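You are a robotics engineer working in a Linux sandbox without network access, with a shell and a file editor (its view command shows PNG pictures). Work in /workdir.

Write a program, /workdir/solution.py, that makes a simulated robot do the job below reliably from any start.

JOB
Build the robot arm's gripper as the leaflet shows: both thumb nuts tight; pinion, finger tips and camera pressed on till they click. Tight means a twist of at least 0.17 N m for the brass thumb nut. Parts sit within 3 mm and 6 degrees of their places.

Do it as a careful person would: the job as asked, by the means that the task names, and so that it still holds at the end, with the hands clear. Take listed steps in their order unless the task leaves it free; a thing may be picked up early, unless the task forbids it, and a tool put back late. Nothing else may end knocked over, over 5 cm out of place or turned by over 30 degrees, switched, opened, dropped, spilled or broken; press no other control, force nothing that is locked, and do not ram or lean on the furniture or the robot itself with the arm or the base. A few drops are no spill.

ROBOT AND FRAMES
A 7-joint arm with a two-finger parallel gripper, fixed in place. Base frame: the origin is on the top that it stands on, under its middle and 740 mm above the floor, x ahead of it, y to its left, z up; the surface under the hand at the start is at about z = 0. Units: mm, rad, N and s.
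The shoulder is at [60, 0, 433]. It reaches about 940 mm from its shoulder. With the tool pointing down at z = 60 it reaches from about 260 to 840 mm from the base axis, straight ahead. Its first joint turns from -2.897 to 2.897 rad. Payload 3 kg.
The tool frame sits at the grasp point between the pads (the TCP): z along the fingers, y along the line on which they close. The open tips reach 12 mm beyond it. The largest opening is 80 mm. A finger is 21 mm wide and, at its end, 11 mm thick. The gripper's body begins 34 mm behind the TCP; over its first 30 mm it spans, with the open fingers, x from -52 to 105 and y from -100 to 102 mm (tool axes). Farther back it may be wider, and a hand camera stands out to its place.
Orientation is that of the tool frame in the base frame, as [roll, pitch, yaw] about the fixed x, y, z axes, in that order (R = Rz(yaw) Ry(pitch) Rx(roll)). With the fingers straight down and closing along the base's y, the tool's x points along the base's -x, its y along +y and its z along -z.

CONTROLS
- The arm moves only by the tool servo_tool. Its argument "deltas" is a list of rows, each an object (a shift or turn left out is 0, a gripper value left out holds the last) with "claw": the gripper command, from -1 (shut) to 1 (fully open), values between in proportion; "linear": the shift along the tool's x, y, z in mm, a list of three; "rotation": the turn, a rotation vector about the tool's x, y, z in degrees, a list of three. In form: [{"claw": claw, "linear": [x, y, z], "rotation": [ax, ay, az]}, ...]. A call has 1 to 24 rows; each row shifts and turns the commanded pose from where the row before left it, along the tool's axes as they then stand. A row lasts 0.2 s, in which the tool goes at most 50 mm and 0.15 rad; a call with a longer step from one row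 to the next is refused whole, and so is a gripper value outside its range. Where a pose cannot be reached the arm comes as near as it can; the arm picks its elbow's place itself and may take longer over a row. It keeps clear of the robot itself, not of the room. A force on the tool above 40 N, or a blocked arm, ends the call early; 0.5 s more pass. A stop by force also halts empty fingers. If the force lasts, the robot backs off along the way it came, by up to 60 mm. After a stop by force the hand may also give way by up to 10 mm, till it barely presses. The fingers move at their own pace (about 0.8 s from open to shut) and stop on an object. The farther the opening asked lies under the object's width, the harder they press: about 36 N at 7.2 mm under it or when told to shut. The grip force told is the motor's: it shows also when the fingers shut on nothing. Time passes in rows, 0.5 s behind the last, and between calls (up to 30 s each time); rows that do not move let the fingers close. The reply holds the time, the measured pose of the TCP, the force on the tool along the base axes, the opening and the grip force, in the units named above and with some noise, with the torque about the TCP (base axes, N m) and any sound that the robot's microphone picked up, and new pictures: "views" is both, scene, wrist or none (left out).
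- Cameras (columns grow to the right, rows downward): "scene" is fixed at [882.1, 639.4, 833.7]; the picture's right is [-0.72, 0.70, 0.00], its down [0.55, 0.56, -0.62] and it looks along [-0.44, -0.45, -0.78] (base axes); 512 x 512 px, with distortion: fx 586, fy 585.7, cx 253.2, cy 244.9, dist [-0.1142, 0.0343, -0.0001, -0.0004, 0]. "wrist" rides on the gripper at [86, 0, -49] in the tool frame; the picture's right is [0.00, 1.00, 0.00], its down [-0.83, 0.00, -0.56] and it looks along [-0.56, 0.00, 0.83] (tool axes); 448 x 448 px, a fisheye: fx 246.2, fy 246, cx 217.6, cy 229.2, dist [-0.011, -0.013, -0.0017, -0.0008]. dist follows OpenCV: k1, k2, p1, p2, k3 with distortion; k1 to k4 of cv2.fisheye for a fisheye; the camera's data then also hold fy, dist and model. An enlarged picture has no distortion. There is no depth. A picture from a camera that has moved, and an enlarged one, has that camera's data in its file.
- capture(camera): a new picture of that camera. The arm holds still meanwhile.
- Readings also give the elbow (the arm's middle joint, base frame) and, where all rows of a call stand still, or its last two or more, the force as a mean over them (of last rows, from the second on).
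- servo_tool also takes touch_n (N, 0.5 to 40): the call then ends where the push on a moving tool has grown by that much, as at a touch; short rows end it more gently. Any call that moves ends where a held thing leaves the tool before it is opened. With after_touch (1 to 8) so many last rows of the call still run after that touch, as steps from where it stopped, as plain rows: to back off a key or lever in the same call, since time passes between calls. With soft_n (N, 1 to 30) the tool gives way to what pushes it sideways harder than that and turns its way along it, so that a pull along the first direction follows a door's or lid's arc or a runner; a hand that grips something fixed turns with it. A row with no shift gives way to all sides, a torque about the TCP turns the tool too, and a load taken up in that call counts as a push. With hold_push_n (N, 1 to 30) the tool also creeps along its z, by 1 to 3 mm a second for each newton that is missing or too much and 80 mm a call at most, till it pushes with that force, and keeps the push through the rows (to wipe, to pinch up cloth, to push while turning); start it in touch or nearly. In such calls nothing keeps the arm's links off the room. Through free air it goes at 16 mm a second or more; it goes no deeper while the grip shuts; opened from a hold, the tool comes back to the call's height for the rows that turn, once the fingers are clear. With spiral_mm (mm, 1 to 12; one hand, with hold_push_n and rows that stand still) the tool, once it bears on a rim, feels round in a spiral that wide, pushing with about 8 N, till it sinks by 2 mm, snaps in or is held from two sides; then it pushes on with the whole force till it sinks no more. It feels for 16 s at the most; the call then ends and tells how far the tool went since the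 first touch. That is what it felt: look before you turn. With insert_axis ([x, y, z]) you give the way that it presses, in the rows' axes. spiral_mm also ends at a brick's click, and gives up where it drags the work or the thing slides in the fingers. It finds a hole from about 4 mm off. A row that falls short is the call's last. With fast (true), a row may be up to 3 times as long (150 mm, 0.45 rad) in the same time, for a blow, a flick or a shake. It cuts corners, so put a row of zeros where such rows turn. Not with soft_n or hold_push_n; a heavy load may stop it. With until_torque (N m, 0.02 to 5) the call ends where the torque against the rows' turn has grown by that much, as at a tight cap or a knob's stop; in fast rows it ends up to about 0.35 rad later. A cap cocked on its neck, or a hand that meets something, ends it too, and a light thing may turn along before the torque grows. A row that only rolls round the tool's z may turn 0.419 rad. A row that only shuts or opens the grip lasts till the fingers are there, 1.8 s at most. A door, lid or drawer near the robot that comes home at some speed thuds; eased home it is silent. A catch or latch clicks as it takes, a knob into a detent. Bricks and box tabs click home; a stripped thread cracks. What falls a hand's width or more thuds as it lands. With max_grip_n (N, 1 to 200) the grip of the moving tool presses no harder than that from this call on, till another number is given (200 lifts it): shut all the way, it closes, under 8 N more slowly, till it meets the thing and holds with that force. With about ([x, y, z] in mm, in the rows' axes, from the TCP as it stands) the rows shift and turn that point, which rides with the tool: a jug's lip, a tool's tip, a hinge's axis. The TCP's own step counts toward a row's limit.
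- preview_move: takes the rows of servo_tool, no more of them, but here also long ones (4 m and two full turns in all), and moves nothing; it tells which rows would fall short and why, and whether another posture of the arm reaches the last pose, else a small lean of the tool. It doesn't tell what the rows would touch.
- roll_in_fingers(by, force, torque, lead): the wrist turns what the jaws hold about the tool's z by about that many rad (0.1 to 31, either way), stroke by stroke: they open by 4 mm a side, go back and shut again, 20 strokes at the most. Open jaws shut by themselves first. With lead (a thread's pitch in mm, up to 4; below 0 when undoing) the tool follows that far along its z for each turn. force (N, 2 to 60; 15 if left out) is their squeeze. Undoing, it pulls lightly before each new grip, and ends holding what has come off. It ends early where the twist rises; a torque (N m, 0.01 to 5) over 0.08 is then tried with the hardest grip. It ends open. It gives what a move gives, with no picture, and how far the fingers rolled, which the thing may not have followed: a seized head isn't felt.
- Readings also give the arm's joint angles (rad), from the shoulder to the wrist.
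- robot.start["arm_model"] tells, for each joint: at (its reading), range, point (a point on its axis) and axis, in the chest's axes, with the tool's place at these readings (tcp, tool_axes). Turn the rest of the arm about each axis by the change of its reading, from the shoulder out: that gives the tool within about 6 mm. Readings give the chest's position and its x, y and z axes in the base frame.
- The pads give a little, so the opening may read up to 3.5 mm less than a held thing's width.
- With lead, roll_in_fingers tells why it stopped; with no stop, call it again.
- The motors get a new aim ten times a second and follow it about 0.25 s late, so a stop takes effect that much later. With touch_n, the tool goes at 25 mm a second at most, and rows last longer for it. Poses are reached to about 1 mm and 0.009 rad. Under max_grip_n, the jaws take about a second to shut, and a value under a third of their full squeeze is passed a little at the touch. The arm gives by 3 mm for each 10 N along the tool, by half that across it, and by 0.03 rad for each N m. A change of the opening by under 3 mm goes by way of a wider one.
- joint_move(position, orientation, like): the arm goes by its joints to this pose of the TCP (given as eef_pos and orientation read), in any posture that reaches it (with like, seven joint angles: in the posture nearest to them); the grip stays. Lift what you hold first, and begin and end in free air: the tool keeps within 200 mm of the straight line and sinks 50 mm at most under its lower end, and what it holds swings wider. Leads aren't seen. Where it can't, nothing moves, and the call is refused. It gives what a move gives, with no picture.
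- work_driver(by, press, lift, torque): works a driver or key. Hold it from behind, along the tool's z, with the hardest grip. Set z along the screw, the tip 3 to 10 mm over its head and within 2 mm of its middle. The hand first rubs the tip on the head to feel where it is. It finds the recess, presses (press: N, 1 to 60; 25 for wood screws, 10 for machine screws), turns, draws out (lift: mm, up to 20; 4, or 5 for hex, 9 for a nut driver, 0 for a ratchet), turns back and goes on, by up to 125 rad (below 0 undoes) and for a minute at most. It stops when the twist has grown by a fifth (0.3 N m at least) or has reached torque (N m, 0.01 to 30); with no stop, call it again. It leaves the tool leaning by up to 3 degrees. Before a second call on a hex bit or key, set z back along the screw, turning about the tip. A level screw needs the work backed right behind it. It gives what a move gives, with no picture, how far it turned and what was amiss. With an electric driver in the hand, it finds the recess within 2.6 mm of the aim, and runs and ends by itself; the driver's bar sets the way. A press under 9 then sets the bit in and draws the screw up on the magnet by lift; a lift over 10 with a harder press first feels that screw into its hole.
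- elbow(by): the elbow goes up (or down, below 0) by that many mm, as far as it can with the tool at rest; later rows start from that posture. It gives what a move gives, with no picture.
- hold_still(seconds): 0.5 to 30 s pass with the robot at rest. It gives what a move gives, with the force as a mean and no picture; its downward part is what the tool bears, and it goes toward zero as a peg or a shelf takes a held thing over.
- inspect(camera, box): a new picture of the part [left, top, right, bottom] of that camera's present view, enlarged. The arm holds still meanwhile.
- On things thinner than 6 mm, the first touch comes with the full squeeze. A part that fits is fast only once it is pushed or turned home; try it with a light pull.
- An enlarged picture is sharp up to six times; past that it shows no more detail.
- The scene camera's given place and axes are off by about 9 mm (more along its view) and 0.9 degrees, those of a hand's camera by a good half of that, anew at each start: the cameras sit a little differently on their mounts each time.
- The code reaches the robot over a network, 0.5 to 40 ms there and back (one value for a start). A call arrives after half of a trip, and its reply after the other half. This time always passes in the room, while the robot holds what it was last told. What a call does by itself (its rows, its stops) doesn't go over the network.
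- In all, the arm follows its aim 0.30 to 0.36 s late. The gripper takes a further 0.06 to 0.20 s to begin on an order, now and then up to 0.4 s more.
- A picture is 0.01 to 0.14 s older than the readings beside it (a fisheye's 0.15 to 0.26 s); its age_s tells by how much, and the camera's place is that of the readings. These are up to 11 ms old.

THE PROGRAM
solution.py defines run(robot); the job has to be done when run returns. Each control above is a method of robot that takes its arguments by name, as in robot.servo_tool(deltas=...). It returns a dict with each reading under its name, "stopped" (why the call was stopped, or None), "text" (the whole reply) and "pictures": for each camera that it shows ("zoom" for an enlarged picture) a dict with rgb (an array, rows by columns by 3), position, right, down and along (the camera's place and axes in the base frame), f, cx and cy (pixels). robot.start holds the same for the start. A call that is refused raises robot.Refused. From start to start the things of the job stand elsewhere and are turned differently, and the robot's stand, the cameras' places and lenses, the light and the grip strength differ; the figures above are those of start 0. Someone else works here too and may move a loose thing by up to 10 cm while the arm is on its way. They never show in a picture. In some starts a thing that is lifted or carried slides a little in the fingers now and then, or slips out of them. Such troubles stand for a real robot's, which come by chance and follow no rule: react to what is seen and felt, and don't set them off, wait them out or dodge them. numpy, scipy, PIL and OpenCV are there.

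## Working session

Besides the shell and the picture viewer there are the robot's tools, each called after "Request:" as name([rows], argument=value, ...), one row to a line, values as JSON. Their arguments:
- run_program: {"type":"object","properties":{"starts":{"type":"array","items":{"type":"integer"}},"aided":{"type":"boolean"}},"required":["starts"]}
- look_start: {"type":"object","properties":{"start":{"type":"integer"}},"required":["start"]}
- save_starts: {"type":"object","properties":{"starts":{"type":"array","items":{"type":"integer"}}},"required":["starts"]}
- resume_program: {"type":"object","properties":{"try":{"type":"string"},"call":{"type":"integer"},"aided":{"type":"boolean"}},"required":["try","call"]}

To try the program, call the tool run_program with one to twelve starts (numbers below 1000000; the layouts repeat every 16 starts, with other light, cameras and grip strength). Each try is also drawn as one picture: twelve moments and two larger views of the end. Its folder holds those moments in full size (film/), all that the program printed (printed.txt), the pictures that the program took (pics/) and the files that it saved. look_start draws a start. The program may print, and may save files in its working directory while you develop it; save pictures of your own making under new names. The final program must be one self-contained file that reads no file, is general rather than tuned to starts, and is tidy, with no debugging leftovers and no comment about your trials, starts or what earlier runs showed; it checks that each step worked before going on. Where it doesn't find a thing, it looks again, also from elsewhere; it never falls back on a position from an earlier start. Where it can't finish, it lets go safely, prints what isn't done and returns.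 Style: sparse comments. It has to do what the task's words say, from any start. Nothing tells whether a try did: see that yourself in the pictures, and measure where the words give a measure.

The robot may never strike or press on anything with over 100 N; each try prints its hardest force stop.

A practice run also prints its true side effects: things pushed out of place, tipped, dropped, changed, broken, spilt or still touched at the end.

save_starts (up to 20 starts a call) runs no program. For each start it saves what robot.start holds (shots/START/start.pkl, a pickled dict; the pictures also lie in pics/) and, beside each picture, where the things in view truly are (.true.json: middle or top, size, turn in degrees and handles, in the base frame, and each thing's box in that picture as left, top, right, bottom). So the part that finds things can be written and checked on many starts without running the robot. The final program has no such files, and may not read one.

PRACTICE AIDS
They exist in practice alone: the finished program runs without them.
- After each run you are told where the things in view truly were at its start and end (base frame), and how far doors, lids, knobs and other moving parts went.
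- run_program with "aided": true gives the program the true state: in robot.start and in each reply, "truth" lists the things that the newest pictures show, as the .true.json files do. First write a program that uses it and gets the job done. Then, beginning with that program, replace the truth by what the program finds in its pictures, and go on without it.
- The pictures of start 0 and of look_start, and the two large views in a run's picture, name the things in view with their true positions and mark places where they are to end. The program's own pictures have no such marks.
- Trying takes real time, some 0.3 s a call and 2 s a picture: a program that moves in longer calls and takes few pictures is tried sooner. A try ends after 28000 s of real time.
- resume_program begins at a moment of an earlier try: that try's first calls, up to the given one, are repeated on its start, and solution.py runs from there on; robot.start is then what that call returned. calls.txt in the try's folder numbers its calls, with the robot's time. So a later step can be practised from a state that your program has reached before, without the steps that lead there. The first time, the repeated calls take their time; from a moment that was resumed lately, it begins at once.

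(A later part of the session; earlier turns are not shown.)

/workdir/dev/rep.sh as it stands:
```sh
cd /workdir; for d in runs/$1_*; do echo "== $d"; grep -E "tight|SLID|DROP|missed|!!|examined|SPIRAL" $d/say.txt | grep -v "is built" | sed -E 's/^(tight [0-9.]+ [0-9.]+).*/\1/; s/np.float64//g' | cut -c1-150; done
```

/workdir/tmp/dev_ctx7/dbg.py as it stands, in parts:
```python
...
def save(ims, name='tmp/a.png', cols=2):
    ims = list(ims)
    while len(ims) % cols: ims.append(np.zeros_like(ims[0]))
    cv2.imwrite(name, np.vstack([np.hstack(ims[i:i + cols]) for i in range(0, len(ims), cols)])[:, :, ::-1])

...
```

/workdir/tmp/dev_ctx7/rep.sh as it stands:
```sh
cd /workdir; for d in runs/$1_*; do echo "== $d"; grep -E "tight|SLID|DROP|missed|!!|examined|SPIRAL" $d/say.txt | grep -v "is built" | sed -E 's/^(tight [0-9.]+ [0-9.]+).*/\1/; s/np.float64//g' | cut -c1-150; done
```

```bash
cd /workdir; sh dev/rep.sh 045; ls -la runs/045*/log.pkl
```

```text
== runs/045_start39
slide [ 0.1 -0.   1.4] [ 0.    -0.047  0.   ] 3.3 0.83 0.95 ('true', array([0.4, 0.1, 1.4]), 4) SLID
tight 0.257 32.3
slide [ 0.  -0.   2.9] [0.    0.009 0.   ] 3.0 0.84 0.88 ('true', array([0.3, 0.4, 3. ]), 0) SLID
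tight 0.283 32.1
slide [ 0.  -0.   2.1] [ 0.    -0.001  0.   ] 2.1 1.0 1.0 ('true', array([0.9, 0.2, 2.2]), 0) SLID
== runs/045_start47
examined bridge [220.3 303.3   8. ] up [0. 0. 1.] low -0.0 0.79 3 [('plate', [221.0, 303.0, 8.0], -83.0, 0)]
slide [-0.1 -0.   1.8] [ 0.    -0.006  0.   ] 1.9 1.0 0.67 ('true', array([0.3, 0.3, 2. ]), 0) SLID
tight 0.247 25.8
tight 0.267 25.9
DROPPED 829.2 [ 39.   -4.8 124.2] F [ 0.1 -0.1  0.6] w 0.0 heard: thud stopped: the held thing left the tool; the command
!! Finger tip 1: the tip slipped out of the fingers.
examined tip [343.8 441.7  11.6] up [0. 0. 1.] low -0.0 0.86 3 [('tip', [344.0, 442.0, 12.0], 176.0, 0)]
examined tip [423.3 449.8  11.6] up [0. 0. 1.] low -0.0 0.88 3 [('tip', [423.0, 450.0, 12.0], 167.0, 0)]
DROPPED 912.4 [ 37.9  -1.  123. ] F [ 0.1  0.7 -0.2] w 0.1 heard: thud stopped: the held thing left the tool; the command
!! Finger tip 1: the tip slipped out of the fingers.
examined tip [385.4 464.3  11.6] up [0. 0. 1.] low -0.0 0.88 3 [('tip', [386.0, 464.0, 12.0], -176.0, 0)]
SPIRAL, left -1.2 969.8 [36.  -1.3 95.9] F [ 0.2 -0.3  6.4] w 19.6 heard: snap stopped in row 6: it sank and bears again, or is h
examined tip nothing 1
examined tip [225.5 274.6  11.6] up [0. 0. 1.] low -0.0 0.88 3 [('tip', [225.0, 275.0, 12.0], -2.0, 0)]
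DROPPED 1054.8 [-38.9  -0.9 134.8] F [-0.3  0.5  0.4] w 0.0 heard: thud stopped: the held thing left the tool; the command
!! Finger tip 2: the tip slipped out of the fingers.
examined tip nothing 3
== runs/045_start51
slide [ 0.1 -0.   1.5] [ 0.    -0.049  0.   ] 3.5 0.99 0.95 ('true', array([-0.3, -0.1,  0.9]), 4) SLID
slide [0.1 0.1 7. ] [0.    0.001 0.   ] 7.0 0.98 0.99 ('true', array([-0.8,  0.4,  7.8]), 0) SLID
tight 0.273 28.5
tight 0.250 27.4
== runs/045_start53
tight 0.247 35.2
tight 0.247 34.8
SPIRAL, left -0.7 754.4 [38.8 -2.2 96.4] F [-0.9 -0.2  7. ] w 14.5 heard: snap stopped in row 6: it sank and bears again, or is h
== runs/045_start54
DROPPED 133.6 [ -0.5   0.4 115.1] F [ 0.4 -0.3 -1. ] w 0.1 heard: thud stopped: the held thing left the tool; the command
!! Pinion: the pinion slipped out of the fingers.
examined pinion nothing 3
DROPPED 204.3 [ 90.4  57.2 119. ] F [-0.3 -0.2  0.3] w 0.0 stopped: the held thing left the tool; the command
!! Jaw 1: the jaw slipped out of the fingers.
examined jaw [ 445.7 -205.7   28.4] up [0. 0. 1.] low 0.0 0.84 3 [('jaw', [446.0, -206.0, 29.0], 168.0, 0)]
slide [ 0.1 -0.   0. ] [0.    0.044 0.   ] 3.9 0.89 0.93 ('true', array([ 0.7, -0. ,  0.8]), 2) SLID
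examined jaw [ 547.9 -217.7   28.4] up [0. 0. 1.] low 0.0 0.81 3 [('jaw', [548.0, -218.0, 29.0], 0.0, 0)]
DROPPED 309.8 [-81.4  90.7 132.1] F [-0.2 -0.5  0. ] w 0.1 stopped: the held thing left the tool; the command
!! Jaw 2: the jaw slipped out of the fingers.
examined jaw [ 539.4 -244.4   21.9] up [-0.13 -0.5   0.86] low 0.0 0.86 3 [('jaw', [539.0, -244.0, 23.0], -14.0, 31)]
examined jaw [ 351.3 -271.7   28.4] up [0. 0. 1.] low 0.0 0.85 3 [('jaw', [351.0, -272.0, 29.0], -14.0, 0)]
tight 0.253 29.1
tight 0.257 29.3
SPIRAL, left -0.5 1032.4 [-36.7   2.9 104.1] F [-1.3  0.3  7.3] w 13.5 heard: snap stopped in row 6: it sank and bears again, or is h
slide [-0.   0.   2.7] [ 0.    -0.007  0.   ] 2.7 0.78 0.79 ('true', array([-0.1,  0. ,  2.7]), 0) SLID
== runs/045_start63
!! Jaw 1: the jaw is not where it was seen.
tight 0.243 29.8
tight 0.250 29.3
-rw-r--r-- 1 agent agent 40479481 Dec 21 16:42 runs/045_start39/log.pkl
-rw-r--r-- 1 agent agent 59825477 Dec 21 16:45 runs/045_start47/log.pkl
-rw-r--r-- 1 agent agent 41686712 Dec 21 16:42 runs/045_start51/log.pkl
-rw-r--r-- 1 agent agent 40478623 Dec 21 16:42 runs/045_start53/log.pkl
-rw-r--r-- 1 agent agent 55594034 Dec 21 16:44 runs/045_start54/log.pkl
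-rw-r--r-- 1 agent agent 45916593 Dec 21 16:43 runs/045_start63/log.pkl
```

View /workdir/runs/045_start47/film.png

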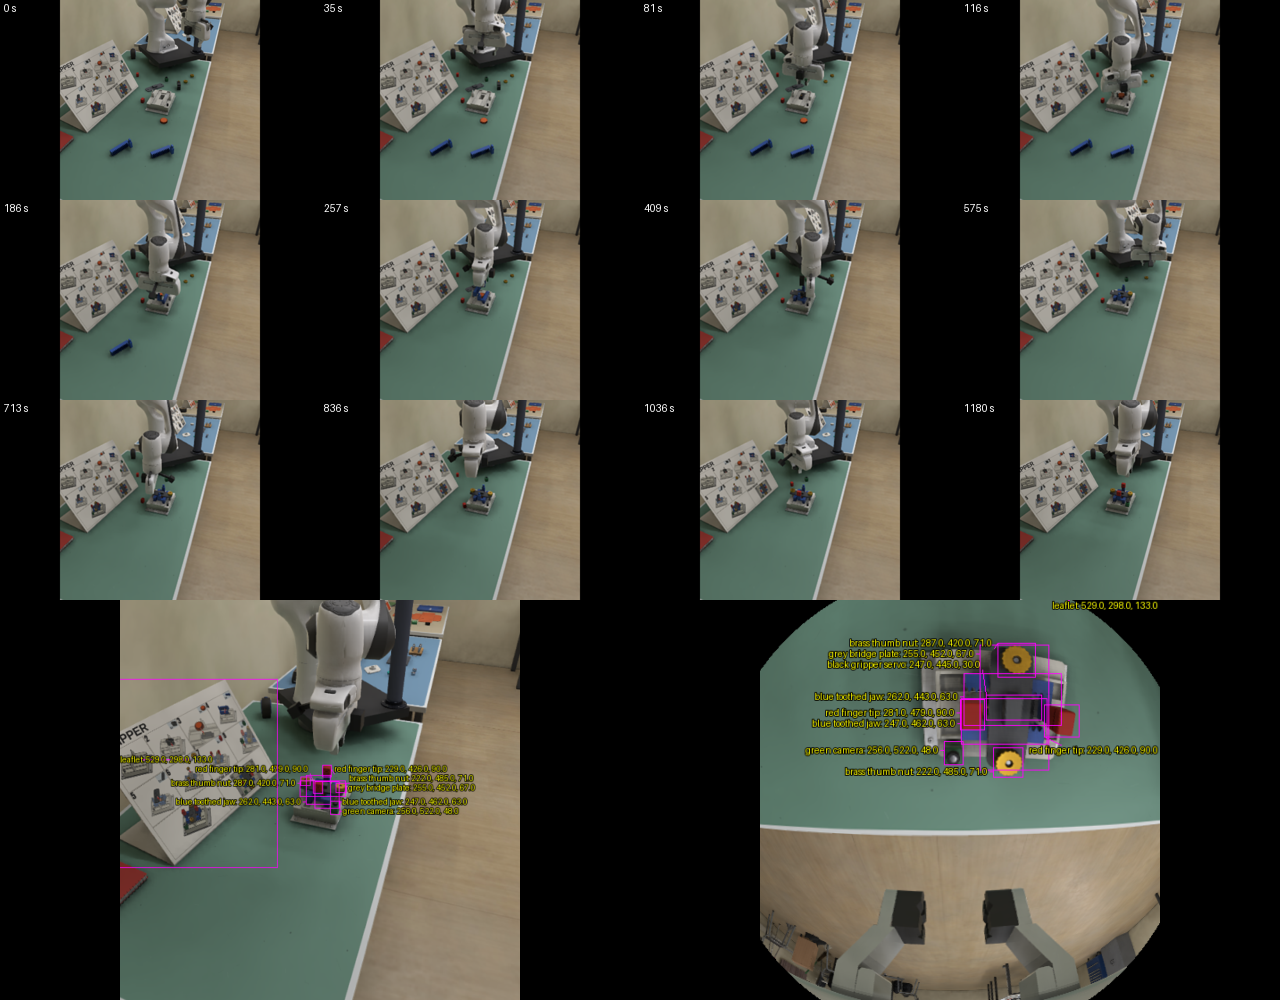

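Request:
run_program(starts=[64,65,66,67,68,69,70,71,72,73,74,75], aided=true)

```text
start 64: the program ran to its end; ended at 903 s after 544 calls; force stops 0; side effects: none; picture: runs/046_start64/film.png
truly, at the start (base frame, mm): black gripper servo middle [559.0, 328.0, 23.0], turned 78.0 degrees; blue toothed jaw middle [782.0, 256.0, 29.0], turned 73.0 degrees; blue toothed jaw middle [328.0, 145.0, 29.0], turned 17.0 degrees; grey bridge plate middle [145.0, 198.0, 8.0], turned -3.0 degrees; orange pinion middle [502.0, 74.0, 6.0], turned -92.0 degrees; red finger tip middle [355.0, 291.0, 12.0], turned -165.0 degrees; red finger tip middle [402.0, 183.0, 12.0], turned 26.0 degrees; brass thumb nut middle [579.0, 264.0, 7.0], turned -120.0 degrees; brass thumb nut middle [372.0, 337.0, 7.0], turned 147.0 degrees; green camera middle [438.0, 314.0, 14.0], turned -22.0 degrees
truly, at the end (base frame, mm): black gripper servo middle [490.0, 190.0, 30.0], turned 180.0 degrees; blue toothed jaw middle [497.0, 179.0, 63.0], turned 180.0 degrees; blue toothed jaw middle [502.0, 202.0, 63.0], turned 0.0 degrees; grey bridge plate middle [500.0, 189.0, 67.0], turned 0.0 degrees; red finger tip middle [537.0, 190.0, 90.0], turned -180.0 degrees; red finger tip middle [461.0, 190.0, 90.0], turned -1.0 degrees; brass thumb nut middle [500.0, 236.0, 71.0], turned 34.0 degrees; brass thumb nut middle [500.0, 144.0, 71.0], turned -77.0 degrees; green camera middle [550.0, 238.0, 48.0], turned -90.0 degrees; leaflet middle [388.0, -107.0, 133.0], turned 180.0 degrees
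Thumb nut 1: the nut slipped out of the fingers.
The gripper is built.

start 65: the program ran to its end; ended at 971 s after 574 calls; force stops 0; side effects: none; picture: runs/046_start65/film.png
truly, at the start (base frame, mm): black gripper servo middle [629.0, 198.0, 23.0], turned -66.0 degrees; blue toothed jaw middle [624.0, 276.0, 29.0], turned -165.0 degrees; blue toothed jaw middle [525.0, 61.0, 29.0], turned 50.0 degrees; grey bridge plate middle [372.0, 101.0, 8.0], turned 71.0 degrees; orange pinion middle [322.0, 245.0, 6.0], turned -60.0 degrees; red finger tip middle [235.0, 109.0, 12.0], turned 112.0 degrees; red finger tip middle [340.0, 344.0, 12.0], turned -149.0 degrees; brass thumb nut middle [544.0, 228.0, 8.0], turned 107.0 degrees; brass thumb nut middle [399.0, 275.0, 7.0], turned -107.0 degrees; green camera middle [250.0, 218.0, 14.0], turned 18.0 degrees; leaflet middle [434.0, -116.0, 133.0], turned 177.0 degrees
truly, at the end (base frame, mm): black gripper servo middle [440.0, 190.0, 30.0], turned -179.0 degrees; blue toothed jaw middle [448.0, 178.0, 63.0], turned -180.0 degrees; blue toothed jaw middle [451.0, 201.0, 63.0], turned 0.0 degrees; grey bridge plate middle [450.0, 191.0, 67.0], turned 0.0 degrees; red finger tip middle [413.0, 190.0, 90.0], turned 0.0 degrees; red finger tip middle [487.0, 190.0, 90.0], turned -180.0 degrees; brass thumb nut middle [450.0, 144.0, 71.0], turned 86.0 degrees; brass thumb nut middle [450.0, 236.0, 71.0], turned -34.0 degrees; green camera middle [500.0, 238.0, 48.0], turned -90.0 degrees; leaflet middle [434.0, -116.0, 133.0], turned 177.0 degrees
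Servo: it does not go in.
The gripper is built.

start 66: the program ran to its end; ended at 986 s after 571 calls; force stops 0; side effects: none; picture: runs/046_start66/film.png
truly, at the start (base frame, mm): black gripper servo middle [275.0, 6.0, 23.0], turned -16.0 degrees; blue toothed jaw middle [424.0, 48.0, 29.0], turned -73.0 degrees; blue toothed jaw middle [501.0, 116.0, 29.0], turned -42.0 degrees; grey bridge plate middle [548.0, 506.0, 8.0], turned 74.0 degrees; orange pinion middle [561.0, 226.0, 6.0], turned 172.0 degrees; red finger tip middle [552.0, 155.0, 12.0], turned 26.0 degrees; red finger tip middle [649.0, 411.0, 12.0], turned 97.0 degrees; brass thumb nut middle [625.0, 272.0, 7.0], turned -178.0 degrees; brass thumb nut middle [310.0, 318.0, 7.0], turned -21.0 degrees; green camera middle [581.0, 291.0, 14.0], turned -131.0 degrees; leaflet middle [223.0, 470.0, 133.0], turned 41.0 degrees
truly, at the end (base frame, mm): black gripper servo middle [460.0, 262.0, 30.0], turned 45.0 degrees; blue toothed jaw middle [446.0, 265.0, 63.0], turned 45.0 degrees; blue toothed jaw middle [459.0, 245.0, 63.0], turned -134.0 degrees; grey bridge plate middle [452.0, 255.0, 67.0], turned 45.0 degrees; red finger tip middle [426.0, 228.0, 90.0], turned 45.0 degrees; red finger tip middle [479.0, 282.0, 90.0], turned 45.0 degrees; brass thumb nut middle [420.0, 287.0, 71.0], turned -175.0 degrees; brass thumb nut middle [485.0, 222.0, 71.0], turned 177.0 degrees; green camera middle [451.0, 185.0, 48.0], turned 135.0 degrees; leaflet middle [223.0, 470.0, 133.0], turned 41.0 degrees
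Servo: the servo slipped out of the fingers.
The gripper is built.

start 67: the program ran to its end; ended at 5 s after 4 calls; force stops 0; side effects: none; picture: runs/046_start67/film.png
truly, at the start (base frame, mm): black gripper servo middle [493.0, -200.0, 23.0], turned -26.0 degrees; blue toothed jaw middle [673.0, -553.0, 29.0], turned 127.0 degrees; blue toothed jaw middle [476.0, -452.0, 29.0], turned 86.0 degrees; grey bridge plate middle [237.0, -139.0, 8.0], turned 120.0 degrees; orange pinion middle [645.0, -401.0, 6.0], turned -179.0 degrees; red finger tip middle [497.0, -366.0, 12.0], turned 46.0 degrees; red finger tip middle [255.0, 31.0, 12.0], turned -39.0 degrees; brass thumb nut middle [395.0, -184.0, 8.0], turned 153.0 degrees; brass thumb nut middle [327.0, -143.0, 7.0], turned 84.0 degrees; green camera middle [435.0, -74.0, 14.0], turned -35.0 degrees
truly, at the end (base frame, mm): black gripper servo middle [493.0, -200.0, 23.0], turned -26.0 degrees; blue toothed jaw middle [673.0, -553.0, 29.0], turned 127.0 degrees; blue toothed jaw middle [476.0, -452.0, 29.0], turned 86.0 degrees; grey bridge plate middle [237.0, -139.0, 8.0], turned 120.0 degrees; orange pinion middle [645.0, -401.0, 6.0], turned -179.0 degrees; red finger tip middle [497.0, -366.0, 12.0], turned 46.0 degrees; red finger tip middle [255.0, 31.0, 12.0], turned -39.0 degrees; brass thumb nut middle [395.0, -184.0, 8.0], turned 153.0 degrees; brass thumb nut middle [327.0, -143.0, 7.0], turned 84.0 degrees; green camera middle [435.0, -74.0, 14.0], turned -35.0 degrees; leaflet middle [214.0, -469.0, 133.0], turned 132.0 degrees
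Stopped: the hand camera does not find the housing.
Not fitted: servo, pinion, jaw 1, jaw 2, bridge plate, thumb nut 1, thumb nut 2, finger tip 1, finger tip 2, camera.

start 68: the program ran to its end; ended at 1047 s after 609 calls; force stops 0; side effects: none; picture: runs/046_start68/film.png
truly, at the start (base frame, mm): black gripper servo middle [561.0, 79.0, 23.0], turned 151.0 degrees; blue toothed jaw middle [683.0, 189.0, 29.0], turned -125.0 degrees; blue toothed jaw middle [818.0, 237.0, 29.0], turned 128.0 degrees; grey bridge plate middle [374.0, 180.0, 8.0], turned -155.0 degrees; orange pinion middle [651.0, 279.0, 6.0], turned 168.0 degrees; red finger tip middle [535.0, 258.0, 12.0], turned -105.0 degrees; red finger tip middle [382.0, 54.0, 12.0], turned 173.0 degrees; brass thumb nut middle [450.0, 330.0, 7.0], turned 128.0 degrees; brass thumb nut middle [217.0, 261.0, 7.0], turned -107.0 degrees; green camera middle [342.0, 287.0, 14.0], turned 76.0 degrees
truly, at the end (base frame, mm): black gripper servo middle [490.0, 190.0, 30.0], turned 179.0 degrees; blue toothed jaw middle [503.0, 201.0, 63.0], turned 1.0 degrees; blue toothed jaw middle [496.0, 178.0, 63.0], turned -180.0 degrees; grey bridge plate middle [499.0, 190.0, 67.0], turned 180.0 degrees; orange pinion middle [500.0, 190.0, 52.0], turned 156.0 degrees; red finger tip middle [461.0, 190.0, 90.0], turned 180.0 degrees; red finger tip middle [539.0, 190.0, 90.0], turned 0.0 degrees; brass thumb nut middle [500.0, 236.0, 71.0], turned 150.0 degrees; brass thumb nut middle [500.0, 144.0, 71.0], turned 48.0 degrees; green camera middle [550.0, 238.0, 48.0], turned 90.0 degrees; leaflet middle [585.0, -87.0, 133.0], turned -178.0 degrees
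Jaw 1: the jaw slipped out of the fingers.
Thumb nut 1: the nut slipped out of the fingers.
The gripper is built.

start 69: the program ran to its end; ended at 918 s after 527 calls; force stops 0; side effects: none; picture: runs/046_start69/film.png
truly, at the start (base frame, mm): black gripper servo middle [480.0, 297.0, 23.0], turned -89.0 degrees; blue toothed jaw middle [381.0, 258.0, 29.0], turned 139.0 degrees; blue toothed jaw middle [564.0, 278.0, 29.0], turned 14.0 degrees; grey bridge plate middle [144.0, 135.0, 8.0], turned -63.0 degrees; orange pinion middle [628.0, 133.0, 6.0], turned 75.0 degrees; red finger tip middle [237.0, 263.0, 12.0], turned 5.0 degrees; red finger tip middle [454.0, 212.0, 12.0], turned -34.0 degrees; brass thumb nut middle [329.0, 181.0, 7.0], turned 13.0 degrees; brass thumb nut middle [283.0, 241.0, 7.0], turned 122.0 degrees; green camera middle [288.0, -53.0, 14.0], turned 113.0 degrees; leaflet middle [544.0, -160.0, 133.0], turned -173.0 degrees
truly, at the end (base frame, mm): black gripper servo middle [440.0, 140.0, 30.0], turned 179.0 degrees; blue toothed jaw middle [453.0, 151.0, 63.0], turned 1.0 degrees; blue toothed jaw middle [448.0, 128.0, 63.0], turned 180.0 degrees; grey bridge plate middle [450.0, 141.0, 67.0], turned 0.0 degrees; red finger tip middle [413.0, 140.0, 90.0], turned 0.0 degrees; red finger tip middle [489.0, 140.0, 90.0], turned 0.0 degrees; brass thumb nut middle [450.0, 94.0, 71.0], turned 157.0 degrees; brass thumb nut middle [450.0, 186.0, 71.0], turned -89.0 degrees; green camera middle [500.0, 188.0, 48.0], turned -90.0 degrees; leaflet middle [544.0, -160.0, 133.0], turned -173.0 degrees
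The gripper is built.

start 70: the program ran to its end; ended at 845 s after 529 calls; force stops 0; side effects: none; picture: runs/046_start70/film.png
truly, at the start (base frame, mm): black gripper servo middle [253.0, -129.0, 23.0], turned -5.0 degrees; blue toothed jaw middle [442.0, -215.0, 29.0], turned 173.0 degrees; blue toothed jaw middle [548.0, -218.0, 29.0], turned 0.0 degrees; grey bridge plate middle [618.0, -75.0, 8.0], turned 34.0 degrees; orange pinion middle [312.0, -194.0, 6.0], turned -170.0 degrees; red finger tip middle [599.0, -165.0, 12.0], turned 135.0 degrees; red finger tip middle [811.0, -152.0, 12.0], turned -55.0 degrees; brass thumb nut middle [682.0, -184.0, 7.0], turned -40.0 degrees; brass thumb nut middle [495.0, -271.0, 7.0], turned -92.0 degrees; green camera middle [648.0, -277.0, 14.0], turned -105.0 degrees; leaflet middle [476.0, 129.0, 133.0], turned -1.0 degrees
truly, at the end (base frame, mm): black gripper servo middle [510.0, -140.0, 30.0], turned 1.0 degrees; blue toothed jaw middle [498.0, -151.0, 63.0], turned -179.0 degrees; blue toothed jaw middle [503.0, -128.0, 63.0], turned 0.0 degrees; grey bridge plate middle [501.0, -140.0, 67.0], turned 0.0 degrees; red finger tip middle [463.0, -140.0, 90.0], turned 180.0 degrees; red finger tip middle [539.0, -140.0, 90.0], turned 0.0 degrees; brass thumb nut middle [500.0, -94.0, 71.0], turned -35.0 degrees; brass thumb nut middle [500.0, -186.0, 71.0], turned -43.0 degrees; green camera middle [450.0, -188.0, 48.0], turned 180.0 degrees; leaflet middle [476.0, 129.0, 133.0], turned -1.0 degrees
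The gripper is built.

start 71: the program ran to its end; ended at 1049 s after 611 calls; force stops 0; side effects: none; picture: runs/046_start71/film.png
truly, at the start (base frame, mm): black gripper servo middle [422.0, 164.0, 23.0], turned 65.0 degrees; blue toothed jaw middle [470.0, 246.0, 29.0], turned -49.0 degrees; blue toothed jaw middle [658.0, 449.0, 29.0], turned 25.0 degrees; grey bridge plate middle [108.0, 169.0, 8.0], turned -6.0 degrees; orange pinion middle [505.0, 504.0, 6.0], turned 14.0 degrees; red finger tip middle [225.0, 111.0, 12.0], turned -78.0 degrees; red finger tip middle [343.0, 32.0, 12.0], turned -142.0 degrees; brass thumb nut middle [227.0, 270.0, 7.0], turned -46.0 degrees; brass thumb nut middle [310.0, 397.0, 7.0], turned -27.0 degrees; green camera middle [240.0, 223.0, 14.0], turned 87.0 degrees; leaflet middle [594.0, 69.0, 133.0], turned -135.0 degrees
truly, at the end (base frame, mm): black gripper servo middle [388.0, 304.0, 30.0], turned -135.0 degrees; blue toothed jaw middle [389.0, 321.0, 63.0], turned 45.0 degrees; blue toothed jaw middle [403.0, 302.0, 63.0], turned -135.0 degrees; grey bridge plate middle [396.0, 312.0, 67.0], turned 45.0 degrees; red finger tip middle [422.0, 338.0, 90.0], turned -135.0 degrees; red finger tip middle [369.0, 285.0, 90.0], turned -135.0 degrees; brass thumb nut middle [363.0, 344.0, 71.0], turned 68.0 degrees; brass thumb nut middle [428.0, 279.0, 71.0], turned -140.0 degrees; green camera middle [397.0, 381.0, 48.0], turned 45.0 degrees; leaflet middle [594.0, 69.0, 133.0], turned -135.0 degrees
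Thumb nut 2: the nut slipped out of the fingers.
The gripper is built.

start 72: the program ran to its end; ended at 885 s after 515 calls; force stops 0; side effects: none; picture: runs/046_start72/film.png
truly, at the start (base frame, mm): black gripper servo middle [553.0, 80.0, 23.0], turned -129.0 degrees; blue toothed jaw middle [339.0, 249.0, 29.0], turned 72.0 degrees; blue toothed jaw middle [860.0, 235.0, 29.0], turned 104.0 degrees; grey bridge plate middle [275.0, 79.0, 8.0], turned 118.0 degrees; orange pinion middle [700.0, 240.0, 6.0], turned -180.0 degrees; red finger tip middle [375.0, 159.0, 12.0], turned 48.0 degrees; red finger tip middle [243.0, 324.0, 12.0], turned 162.0 degrees; brass thumb nut middle [465.0, 313.0, 7.0], turned 29.0 degrees; brass thumb nut middle [401.0, 216.0, 7.0], turned 6.0 degrees; green camera middle [455.0, 79.0, 14.0], turned -21.0 degrees; leaflet middle [542.0, -124.0, 133.0], turned -171.0 degrees
truly, at the end (base frame, mm): black gripper servo middle [491.0, 190.0, 30.0], turned -180.0 degrees; blue toothed jaw middle [504.0, 201.0, 63.0], turned 1.0 degrees; blue toothed jaw middle [499.0, 178.0, 63.0], turned 180.0 degrees; grey bridge plate middle [500.0, 189.0, 67.0], turned 0.0 degrees; red finger tip middle [539.0, 190.0, 90.0], turned 0.0 degrees; red finger tip middle [463.0, 190.0, 90.0], turned 180.0 degrees; brass thumb nut middle [500.0, 236.0, 71.0], turned -109.0 degrees; brass thumb nut middle [500.0, 144.0, 71.0], turned 172.0 degrees; green camera middle [550.0, 238.0, 48.0], turned 0.0 degrees; leaflet middle [542.0, -124.0, 133.0], turned -171.0 degrees
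The gripper is built.

start 73: the program ran to its end; ended at 109 s after 76 calls; force stops 0; side effects: none; picture: runs/046_start73/film.png
truly, at the start (base frame, mm): black gripper servo middle [728.0, 74.0, 23.0], turned 68.0 degrees; blue toothed jaw middle [534.0, 269.0, 29.0], turned -67.0 degrees; blue toothed jaw middle [830.0, 207.0, 29.0], turned -86.0 degrees; grey bridge plate middle [375.0, 219.0, 8.0], turned -73.0 degrees; orange pinion middle [606.0, 79.0, 6.0], turned 164.0 degrees; red finger tip middle [597.0, 252.0, 12.0], turned 180.0 degrees; red finger tip middle [645.0, 143.0, 12.0], turned -64.0 degrees; brass thumb nut middle [417.0, 26.0, 7.0], turned 20.0 degrees; brass thumb nut middle [287.0, 310.0, 7.0], turned 165.0 degrees; green camera middle [440.0, 287.0, 14.0], turned -112.0 degrees; leaflet middle [543.0, -173.0, 133.0], turned -167.0 degrees
truly, at the end (base frame, mm): black gripper servo middle [791.0, 43.0, 10.0], turned 47.0 degrees; blue toothed jaw middle [534.0, 269.0, 29.0], turned -67.0 degrees; blue toothed jaw middle [830.0, 207.0, 29.0], turned -86.0 degrees; grey bridge plate middle [375.0, 219.0, 8.0], turned -73.0 degrees; orange pinion middle [606.0, 79.0, 6.0], turned 164.0 degrees; red finger tip middle [597.0, 252.0, 12.0], turned 180.0 degrees; red finger tip middle [645.0, 143.0, 12.0], turned -64.0 degrees; brass thumb nut middle [417.0, 26.0, 7.0], turned 20.0 degrees; brass thumb nut middle [287.0, 310.0, 7.0], turned 165.0 degrees; green camera middle [440.0, 287.0, 14.0], turned -112.0 degrees; leaflet middle [543.0, -173.0, 133.0], turned -167.0 degrees; notebook middle [950.0, -220.0, 7.0], turned -96.0 degrees
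Servo: the servo slipped out of the fingers.
Stopped: there is no place to set the servo down.
Not fitted: servo, pinion, jaw 1, jaw 2, bridge plate, thumb nut 1, thumb nut 2, finger tip 1, finger tip 2, camera.

start 74: the program ran to its end; ended at 855 s after 513 calls; force stops 0; side effects: none; picture: runs/046_start74/film.png
truly, at the start (base frame, mm): black gripper servo middle [656.0, 285.0, 23.0], turned -122.0 degrees; blue toothed jaw middle [405.0, 114.0, 29.0], turned 103.0 degrees; blue toothed jaw middle [733.0, 24.0, 29.0], turned -4.0 degrees; grey bridge plate middle [183.0, 137.0, 8.0], turned -37.0 degrees; orange pinion middle [679.0, 143.0, 6.0], turned 177.0 degrees; red finger tip middle [176.0, 234.0, 12.0], turned 119.0 degrees; red finger tip middle [441.0, 226.0, 12.0], turned -59.0 degrees; brass thumb nut middle [381.0, 284.0, 7.0], turned 41.0 degrees; brass thumb nut middle [352.0, 226.0, 7.0], turned -136.0 degrees; green camera middle [447.0, -17.0, 14.0], turned -62.0 degrees; leaflet middle [424.0, -156.0, 133.0], turned 177.0 degrees
truly, at the end (base frame, mm): black gripper servo middle [490.0, 140.0, 30.0], turned -180.0 degrees; blue toothed jaw middle [502.0, 151.0, 63.0], turned 0.0 degrees; blue toothed jaw middle [498.0, 129.0, 63.0], turned 180.0 degrees; grey bridge plate middle [501.0, 140.0, 67.0], turned 180.0 degrees; red finger tip middle [463.0, 140.0, 90.0], turned 0.0 degrees; red finger tip middle [538.0, 140.0, 90.0], turned 0.0 degrees; brass thumb nut middle [500.0, 94.0, 71.0], turned -26.0 degrees; brass thumb nut middle [500.0, 186.0, 71.0], turned -129.0 degrees; green camera middle [550.0, 188.0, 48.0], turned 90.0 degrees; leaflet middle [424.0, -156.0, 133.0], turned 177.0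 degrees
The gripper is built.

start 75: the program ran to its end; ended at 888 s after 544 calls; force stops 0; side effects: none; picture: runs/046_start75/film.png
truly, at the start (base frame, mm): black gripper servo middle [645.0, 110.0, 23.0], turned 141.0 degrees; blue toothed jaw middle [739.0, 322.0, 29.0], turned -18.0 degrees; blue toothed jaw middle [767.0, 103.0, 29.0], turned -28.0 degrees; grey bridge plate middle [185.0, 82.0, 8.0], turned -156.0 degrees; orange pinion middle [596.0, 340.0, 6.0], turned -16.0 degrees; red finger tip middle [340.0, 260.0, 12.0], turned 160.0 degrees; red finger tip middle [652.0, 190.0, 12.0], turned -48.0 degrees; brass thumb nut middle [242.0, 269.0, 7.0], turned 152.0 degrees; brass thumb nut middle [498.0, 303.0, 7.0], turned 77.0 degrees; green camera middle [387.0, 220.0, 14.0], turned 8.0 degrees; leaflet middle [527.0, -67.0, 133.0], turned -180.0 degrees
truly, at the end (base frame, mm): black gripper servo middle [490.0, 190.0, 30.0], turned 180.0 degrees; blue toothed jaw middle [502.0, 201.0, 63.0], turned 1.0 degrees; blue toothed jaw middle [497.0, 179.0, 63.0], turned 180.0 degrees; grey bridge plate middle [500.0, 190.0, 67.0], turned -180.0 degrees; red finger tip middle [462.0, 190.0, 90.0], turned -180.0 degrees; red finger tip middle [538.0, 190.0, 90.0], turned 0.0 degrees; brass thumb nut middle [500.0, 144.0, 71.0], turned 104.0 degrees; brass thumb nut middle [500.0, 236.0, 71.0], turned 147.0 degrees; green camera middle [550.0, 238.0, 48.0], turned 90.0 degrees; leaflet middle [527.0, -67.0, 133.0], turned -180.0 degrees
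Camera: it has slid in the fingers.
The gripper is built.
```

```bash
cd /workdir; sh dev/rep.sh 046; cat runs/046_start73/say.txt | cut -c1-200; ls runs/046_start67/pics; cat runs/046_start67/spy.txt | cut -c1-300; grep calib runs/04[26]_start34/say.txt runs/046_start66/say.txt
```

```text
== runs/046_start64
DROPPED 331.7 [ 74.8 138.7  92.4] F [-1.7  0.2 -0.4] w 0.0 stopped in row 3: the held thing left the tool; th
!! Thumb nut 1: the nut slipped out of the fingers.
examined nut [631.9 285.5   7. ] up [0. 0. 1.] low 0.0 0.9 3 [('nut', [632.0, 285.0, 7.0], -133.0, 0)]
tight 0.290 24.0
examined nut [372.  337.2   7. ] up [0. 0. 1.] low 0.0 0.87 3 [('nut', [372.0, 337.0, 7.0], 147.0, 0)]
slide [0.  0.1 4.3] [0.    0.002 0.   ] 4.3 0.93 0.98 ('true', array([-0.6, -0.6,  4.2]), 1) SLID
tight 0.250 26.7
SPIRAL, left -0.2 859.5 [-37.7   1.2  97.4] F [0.1 0.1 5.7] w 19.4 heard: snap stopped in row 6: it sank and bears again, or is h
== runs/046_start65
slide [-0.2  0.1  4.2] [ 0.    -0.098  0.   ] 6.8 0.53 0.64 ('true', array([ 0.7, -0.1, -0.2]), 0) SLID
!! Servo: it does not go in.
examined servo [523.2 325.1  23.1] up [0. 0. 1.] low -0.0 0.67 3 [('servo', [523.0, 325.0, 23.0], 179.0, 0)]
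tight 0.270 29.2
tight 0.273 29.5
SPIRAL, left -1.3 842.2 [37.5 -1.3 96.4] F [-0.  -0.8  6.8] w 19.3 heard: snap stopped in row 6: it sank and bears again, or is h
== runs/046_start66
DROPPED 99.8 [-17.9  -0.6 131.4] F [-0.3  0.1  0.6] w 0.3 stopped: the held thing left the tool; the command
!! Servo: the servo slipped out of the fingers.
examined servo [450.1 236.4  48.4] up [ 0.92 -0.38 -0.12] low 33.0 0.74 3 [('servo', [450.0, 236.0, 49.0], 69.0, 95)]
examined servo [513.  425.9  10.1] up [-0.96  0.29 -0.  ] low 0.0 0.79 3 [('servo', [513.0, 426.0, 10.0], -107.0, 90)]
examined servo [491.  428.1  10.4] up [-0.96  0.29  0.01] low 0.0 0.76 3 [('servo', [491.0, 428.0, 10.0], -107.0, 90)]
examined servo [502.1 425.6  23.1] up [0. 0. 1.] low -0.0 0.72 3 [('servo', [502.0, 426.0, 23.0], -100.0, 0)]
slide [ 0.  -0.   1.9] [ 0.    -0.003  0.   ] 1.9 1.0 0.7 ('true', array([ 0.3, -0.2,  2.1]), 0) SLID
tight 0.243 32.4
tight 0.247 31.8
slide [-0.1 -0.   1.9] [ 0.    -0.003  0.   ] 2.0 1.0 1.0 ('true', array([-0.4,  0.5,  1.4]), 0) SLID
slide [-0.1 -0.   3.7] [0.    0.002 0.   ] 3.7 0.79 0.88 ('true', array([-0.2, -0.4,  3.8]), 0) SLID
== runs/046_start67
!! Stopped: the hand camera does not find the housing.
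!! Not fitted: servo, pinion, jaw 1, jaw 2, bridge plate, thumb nut 1, thumb nut 2, finger tip 1, finger tip 2, camera.
== runs/046_start68
DROPPED 172.3 [121.3 -11.7 119.6] F [ 0.3  1.  -0.9] w 0.2 stopped: the held thing left the tool; the command
!! Jaw 1: the jaw slipped out of the fingers.
examined jaw [679.6 198.2  28.4] up [0. 0. 1.] low 0.0 0.86 3 [('jaw', [680.0, 198.0, 29.0], -134.0, 0)]
examined jaw [818.3 236.7  28.4] up [0. 0. 1.] low 0.0 0.86 3 [('jaw', [818.0, 237.0, 29.0], 128.0, 0)]
examined jaw [699.5 150.4  28.4] up [0. 0. 1.] low 0.0 0.86 3 [('jaw', [700.0, 150.0, 29.0], 128.0, 0)]
DROPPED 406.6 [-20.7  90.2 119.6] F [-0.5  0.3 -0.3] w 0.0 heard: thud stopped: the held thing left the tool; the command
!! Thumb nut 1: the nut slipped out of the fingers.
examined nut [439.6 293.7   7.7] up [ 0.03 -0.06 -1.  ] low 0.0 0.93 3 [('nut', [440.0, 294.0, 7.0], 6.0, 180)]
examined nut [401.8 329.   12.1] up [-0.91 -0.42  0.01] low 0.0 0.82 3 [('nut', [402.0, 329.0, 13.0], 115.0, 90)]
examined nut [401.2 327.4   7. ] up [0. 0. 1.] low 0.0 0.9 3 [('nut', [401.0, 327.0, 7.0], -146.0, 0)]
tight 0.247 29.4
examined nut [216.7 260.3   7. ] up [0. 0. 1.] low 0.0 0.89 3 [('nut', [217.0, 261.0, 7.0], -107.0, 0)]
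tight 0.243 28.8
== runs/046_start69
tight 0.247 30.9
tight 0.040 30.6
tight 0.263 31.1
== runs/046_start70
tight 0.240 19.7
tight 0.253 20.3
== runs/046_start71
examined jaw [469.8 246.2  28.4] up [0. 0. 1.] low 0.0 0.85 3 [('jaw', [470.0, 246.0, 29.0], -49.0, 0)]
slide [ 0.1 -0.   0.4] [ 0.    -0.055  0.   ] 5.0 0.87 0.97 ('true', array([-0.1, -0.3,  2.6]), 3) SLID
tight 0.247 23.6
DROPPED 603.3 [  7.6  52.7 118.7] F [ 0.4  0.8 -0.4] w 0.3 heard: thud stopped: the held thing left the tool; the command
!! Thumb nut 2: the nut slipped out of the fingers.
examined nut [341.5 376.2   7. ] up [0. 0. 1.] low 0.0 0.88 3 [('nut', [341.0, 375.0, 7.0], 25.0, 0)]
examined nut [325.3 449.9   7. ] up [0. 0. 1.] low 0.0 0.9 3 [('nut', [325.0, 450.0, 7.0], 25.0, 0)]
slide [ 0. -0.  5.] [0.    0.002 0.   ] 5.0 0.98 0.98 ('true', array([-0.2,  0.2,  4.7]), 0) SLID
tight 0.230 25.2
slide [-0.  -0.   1.5] [ 0. -0.  0.] 1.5 0.79 0.85 ('true', array([-0.5, -0.3,  1. ]), 1) SLID
== runs/046_start72
tight 0.267 33.5
tight 0.267 33.0
== runs/046_start73
DROPPED 59.9 [230.4 -59.2 111.6] F [ 1.1 -0.6 -0.5] w 0.2 stopped: the held thing left the tool; the command
!! Servo: the servo slipped out of the fingers.
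examined servo [789.5  45.2  10.2] up [ 0.73 -0.68  0.  ] low 0.0 0.77 3 [('servo', [790.0, 45.0, 10.0], 47.0, 90)]
!! Stopped: there is no place to set the servo down.
!! Not fitted: servo, pinion, jaw 1, jaw 2, bridge plate, thumb nut 1, thumb nut 2, finger tip 1, finger tip 2, camera.
== runs/046_start74
tight 0.253 27.4
tight 0.280 23.9
== runs/046_start75
tight 0.280 23.9
tight 0.243 25.5
SPIRAL, left -0.7 803.5 [-38.2   1.3  96.5] F [-0.2  0.4  6.6] w 19.2 heard: snap stopped in row 6: it sank and bears again, or is h
!! Camera: it has slid in the fingers.
SPIRAL, left -0.1 881.0 [50.  47.2 61.9] F [-0.2 -1.3  6.4] w 16.7 heard: snap stopped in row 6: it sank and bears again, or is h
calibration [500.236 139.995  -0.473  -0.001   2.247   4.86   -4.641   0.004   0.015  -0.003] 0.9153428513975468
leaflet [ 541. -174.   -0.] 13.0
[('pin', 607, 81), ('ser', 730, 74), ('tip', 645, 144), ('jaw', 833, 208), ('jaw', 536, 271), ('nut', 287, 310), ('nut', 418, 26), ('bri', 376, 220), ('cam', 440, 288)]
== servo 38.1
located servo [728.2  74.2] -112 0.85 0.71
close [ 0.2 -0. ] 0.004 0.95
down 54.3 [231.1 -58.1  43.2] F [ 0.2 -0.4 -0.4] w 33.8
held [-0.1  0.  -0. ] [-0.7  0.   0. ] 0.76 w 19.0 20.0 ('true', array([0.3, 0.1, 0.1]), 0)
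DROPPED 59.9 [230.4 -59.2 111.6] F [ 1.1 -0.6 -0.5] w 0.2 stopped: the held thing left the tool; the command
!! Servo: the servo slipped out of the fingers.
examined servo [789.5  45.2  10.2] up [ 0.73 -0.68  0.  ] low 0.0 0.77 3 [('servo', [790.0, 45.0, 10.0], 47.0, 90)]
shift servo (np.float64(0.66), 'lean', np.float64(0.2), 'left', np.float64(0.47))
close [-0.3  0.2] 0.008 0.65
down 98.3 [282.3 -87.1  17.3] F [-0.4 -0.1 -0.4] w 54.0
!! Stopped: there is no place to set the servo down.
!! Not fitted: servo, pinion, jaw 1, jaw 2, bridge plate, thumb nut 1, thumb nut 2, finger tip 1, finger tip 2, camera.
000_scene.json
000_scene.png
000_wrist.json
000_wrist.png
003_wrist.json
003_wrist.png
1 joint_move {'position': [490.0833966683331, -287.0317640878779, 231.39980143433098], 'like': [-0.5884739332715504, 0.24060210989661993, -4.04225065030419e-05, 2.3426962102800704, -5.88771295070953e-06, 0.5582621493092466, -0.668297047317706], 'orientation': [-3.141592653589793, 0.0, -3.06152185848
2 hold_still {'seconds': 0.5} rows=0 | time: 4.5 | eef_pos: [489.9, -286.8, 231.5] | orientation: [-3.14, 0.0, -3.063] | contact_force: [0.0, -0.2, -0.1] | mean force: [-0.03, -0.03, -0.06] | moment: [0.0, -0.03, -0.01] | grip_width: 80.1 | grasp_force: 0.0 | joint angles: [-0.571, 0.239, -0.017, 2.
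3 capture {'camera': 'wrist'} rows=0 | taken
4 joint_move {'position': [490.0833966683331, -287.0317640878779, 231.39980143433098], 'like': [-0.5884739332715504, 0.24060210989661993, -4.04225065030419e-05, 2.3426962102800704, -5.88771295070953e-06, 0.5582621493092466, -0.668297047317706], 'orientation': [-3.141592653589793, 0.0, -3.06152185848
runs/042_start34/say.txt:calibration [452.571 254.591  -0.514  -2.355  -3.042   2.789  -7.503   0.008  -0.004  -0.005] 0.9118475200346545
runs/046_start66/say.txt:calibration [452.581 254.674  -0.533  -2.357  -3.052   1.158  -3.252   0.003  -0.006  -0.006] 0.9145718373186185
```

```bash
cd /workdir; cut -c1-420 runs/046_start73/spy.txt | tail -18 | sed -E 's/\| (contact_force|moment|grasp_force)[^|]*//g'; python3 - <<'E'
from PIL import Image
W=Image.new('RGB',(1400,700))
for i,n in enumerate(('000_scene','003_wrist')): W.paste(Image.open(f'runs/046_start67/pics/{n}.png').convert('RGB').resize((700,700)),(i*700,0))
W.save('tmp/a.png')
E
```

```text
59 inspect {'camera': 'wrist', 'box': [182, 95, 391, 305]} rows=0 | 1.54 times; it has an f, cx and cy of its own
60 servo_tool {'max_grip_n': 200} rows=1 | time: 85.4 | eef_pos: [713.0, 129.0, 129.0] | orientation: [-3.141, 0.002, 0.19] | mean force: [0.34, -0.01, -0.06] | grip_width: 54.0 | joint angles: [0.183, 0.794, 0.012, 1.712, -0.016, 0.637, -3.126] | joints allow a turn about the tool's z of: [5.76, -1.047]
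61 joint_move {'position': [788.3251280906994, 46.80599811504067, 116.03591829254029], 'like': [-0.010577745435922555, 1.1013183657855243, 0.07164803766690915, 1.1311008428335756, 0.07976990222719112, 1.0606067441808766, -2.4073092926513153], 'orientation': [3.1323216316338423, 0.19999163223918992, -0.7530716013415815]} rows=0 | time: 87.4 | eef_pos: [788.4, 47.3, 116.3] | orientation: [3.133, 0.199, -0.752] | contac
62 servo_tool {} rows=3 | time: 88.7 | eef_pos: [787.7, 47.3, 56.5] | orientation: [3.133, 0.2, -0.752] | grip_width: 54.0 | joint angles: [0.005, 1.241, 0.052, 1.03, 0.099, 1.021, -2.423] | joints allow a turn about the tool's z of: [4.712, -1.396]
63 hold_still {'seconds': 0.5} rows=0 | time: 89.7 | eef_pos: [787.7, 47.3, 56.3] | orientation: [3.133, 0.199, -0.752] | mean force: [-0.07, 0.03, 0.06] | grip_width: 54.0 | joint angles: [0.005, 1.241, 0.052, 1.031, 0.099, 1.021, -2.423]
64 inspect {'camera': 'wrist', 'box': [115, 148, 301, 334]} rows=0 | 2.12 times; it has an f, cx and cy of its own
65 servo_tool {'touch_n': 6} rows=4 | time: 91.2 | eef_pos: [786.1, 49.7, 40.5] | orientation: [3.133, 0.2, -0.744] | grip_width: 54.0 | joint angles: [0.007, 1.278, 0.054, 1.004, 0.094, 1.012, -2.428] | joints allow a turn about the tool's z of: [4.712, -1.396]
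66 servo_tool {} rows=3 | time: 92.5 | eef_pos: [786.1, 49.6, 40.5] | orientation: [3.133, 0.2, -0.744] | mean force: [-0.08, 0.18, 0.28] | grip_width: 54.0 | joint angles: [0.007, 1.278, 0.054, 1.005, 0.094, 1.012, -2.428] | joints allow a turn about the tool's z of: [4.712, -1.396]
67 servo_tool {} rows=3 | time: 93.8 | eef_pos: [786.0, 49.5, 41.7] | orientation: [3.133, 0.2, -0.744] | mean force: [0.06, -0.2, -0.13] | grip_width: 54.0 | joint angles: [0.007, 1.276, 0.054, 1.007, 0.094, 1.012, -2.428] | joints allow a turn about the tool's z of: [4.712, -1.396]
68 servo_tool {} rows=3 | time: 95.1 | eef_pos: [785.8, 48.2, 41.6] | orientation: [3.133, 0.2, -0.744] | mean force: [0.12, -0.02, 0.11] | grip_width: 54.0 | joint angles: [0.005, 1.274, 0.054, 1.009, 0.094, 1.011, -2.429] | joints allow a turn about the tool's z of: [4.712, -1.396]
69 servo_tool {} rows=3 | time: 96.4 | eef_pos: [785.1, 49.1, 41.8] | orientation: [3.133, 0.2, -0.744] | mean force: [0.02, 0.12, 0.02] | grip_width: 54.0 | joint angles: [0.005, 1.271, 0.056, 1.016, 0.094, 1.009, -2.428] | joints allow a turn about the tool's z of: [4.712, -1.396]
70 servo_tool {'touch_n': 5} rows=6 | time: 98.3 | eef_pos: [782.5, 52.7, 16.8] | orientation: [3.133, 0.2, -0.744] | grip_width: 54.0 | joint angles: [0.01, 1.332, 0.059, 0.97, 0.091, 0.991, -2.426] | joints allow a turn about the tool's z of: [4.712, -1.396]
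71 servo_tool {'max_grip_n': 200} rows=1 | time: 100.1 | eef_pos: [782.5, 52.7, 16.7] | orientation: [3.133, 0.2, -0.744] | mean force: [-0.04, 0.16, 0.2] | grip_width: 39.5 | joint angles: [0.01, 1.33, 0.059, 0.972, 0.091, 0.99, -2.426] | joints allow a turn about the tool's z of: [4.712, -1.396]
72 servo_tool {} rows=2 | time: 101.2 | eef_pos: [784.5, 51.1, 35.3] | orientation: [3.133, 0.2, -0.744] | grip_width: 39.5 | joint angles: [0.005, 1.286, 0.061, 1.005, 0.089, 1.004, -2.424] | joints allow a turn about the tool's z of: [4.712, -1.396]
73 servo_tool {'touch_n': 3} rows=8 | time: 103.8 | eef_pos: [783.9, 50.2, 16.8] | orientation: [3.135, 0.199, -0.744] | grip_width: 39.5 | joint angles: [0.003, 1.339, 0.065, 0.958, 0.084, 0.997, -2.426] | joints allow a turn about the tool's z of: [4.712, -1.396] | stopped in row 7: the force on the tool changed by as much as was ask
74 servo_tool {'max_grip_n': 200} rows=1 | time: 105.1 | eef_pos: [783.4, 51.2, 16.8] | orientation: [3.135, 0.199, -0.744] | mean force: [-0.02, -0.32, 0.41] | grip_width: 52.6 | joint angles: [0.005, 1.335, 0.065, 0.963, 0.084, 0.995, -2.426] | joints allow a turn about the tool's z of: [4.712, -1.396]
75 servo_tool {'touch_n': 10} rows=9 | time: 107.6 | eef_pos: [789.8, 44.9, 54.9] | orientation: [3.135, 0.199, -0.744] | grip_width: 52.6 | joint angles: [-0.007, 1.257, 0.068, 1.007, 0.079, 1.031, -2.426] | joints allow a turn about the tool's z of: [4.712, -1.396]
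76 joint_move {'position': [789.8965784114761, 45.03884904793047, 220.0], 'like': [-0.015171413172406433, 0.9195028214881249, 0.07034000747292982, 1.182904455584247, 0.08428345947635332, 1.188672440433044, -2.4041774031008747], 'orientation': [3.135, 0.19900000000000007, -0.7439999999999998]} rows=0 | time: 109.1 | eef_pos: [789.6, 45.0, 219.9] | orientation: [3.135, 0.199, -0.744] 
```

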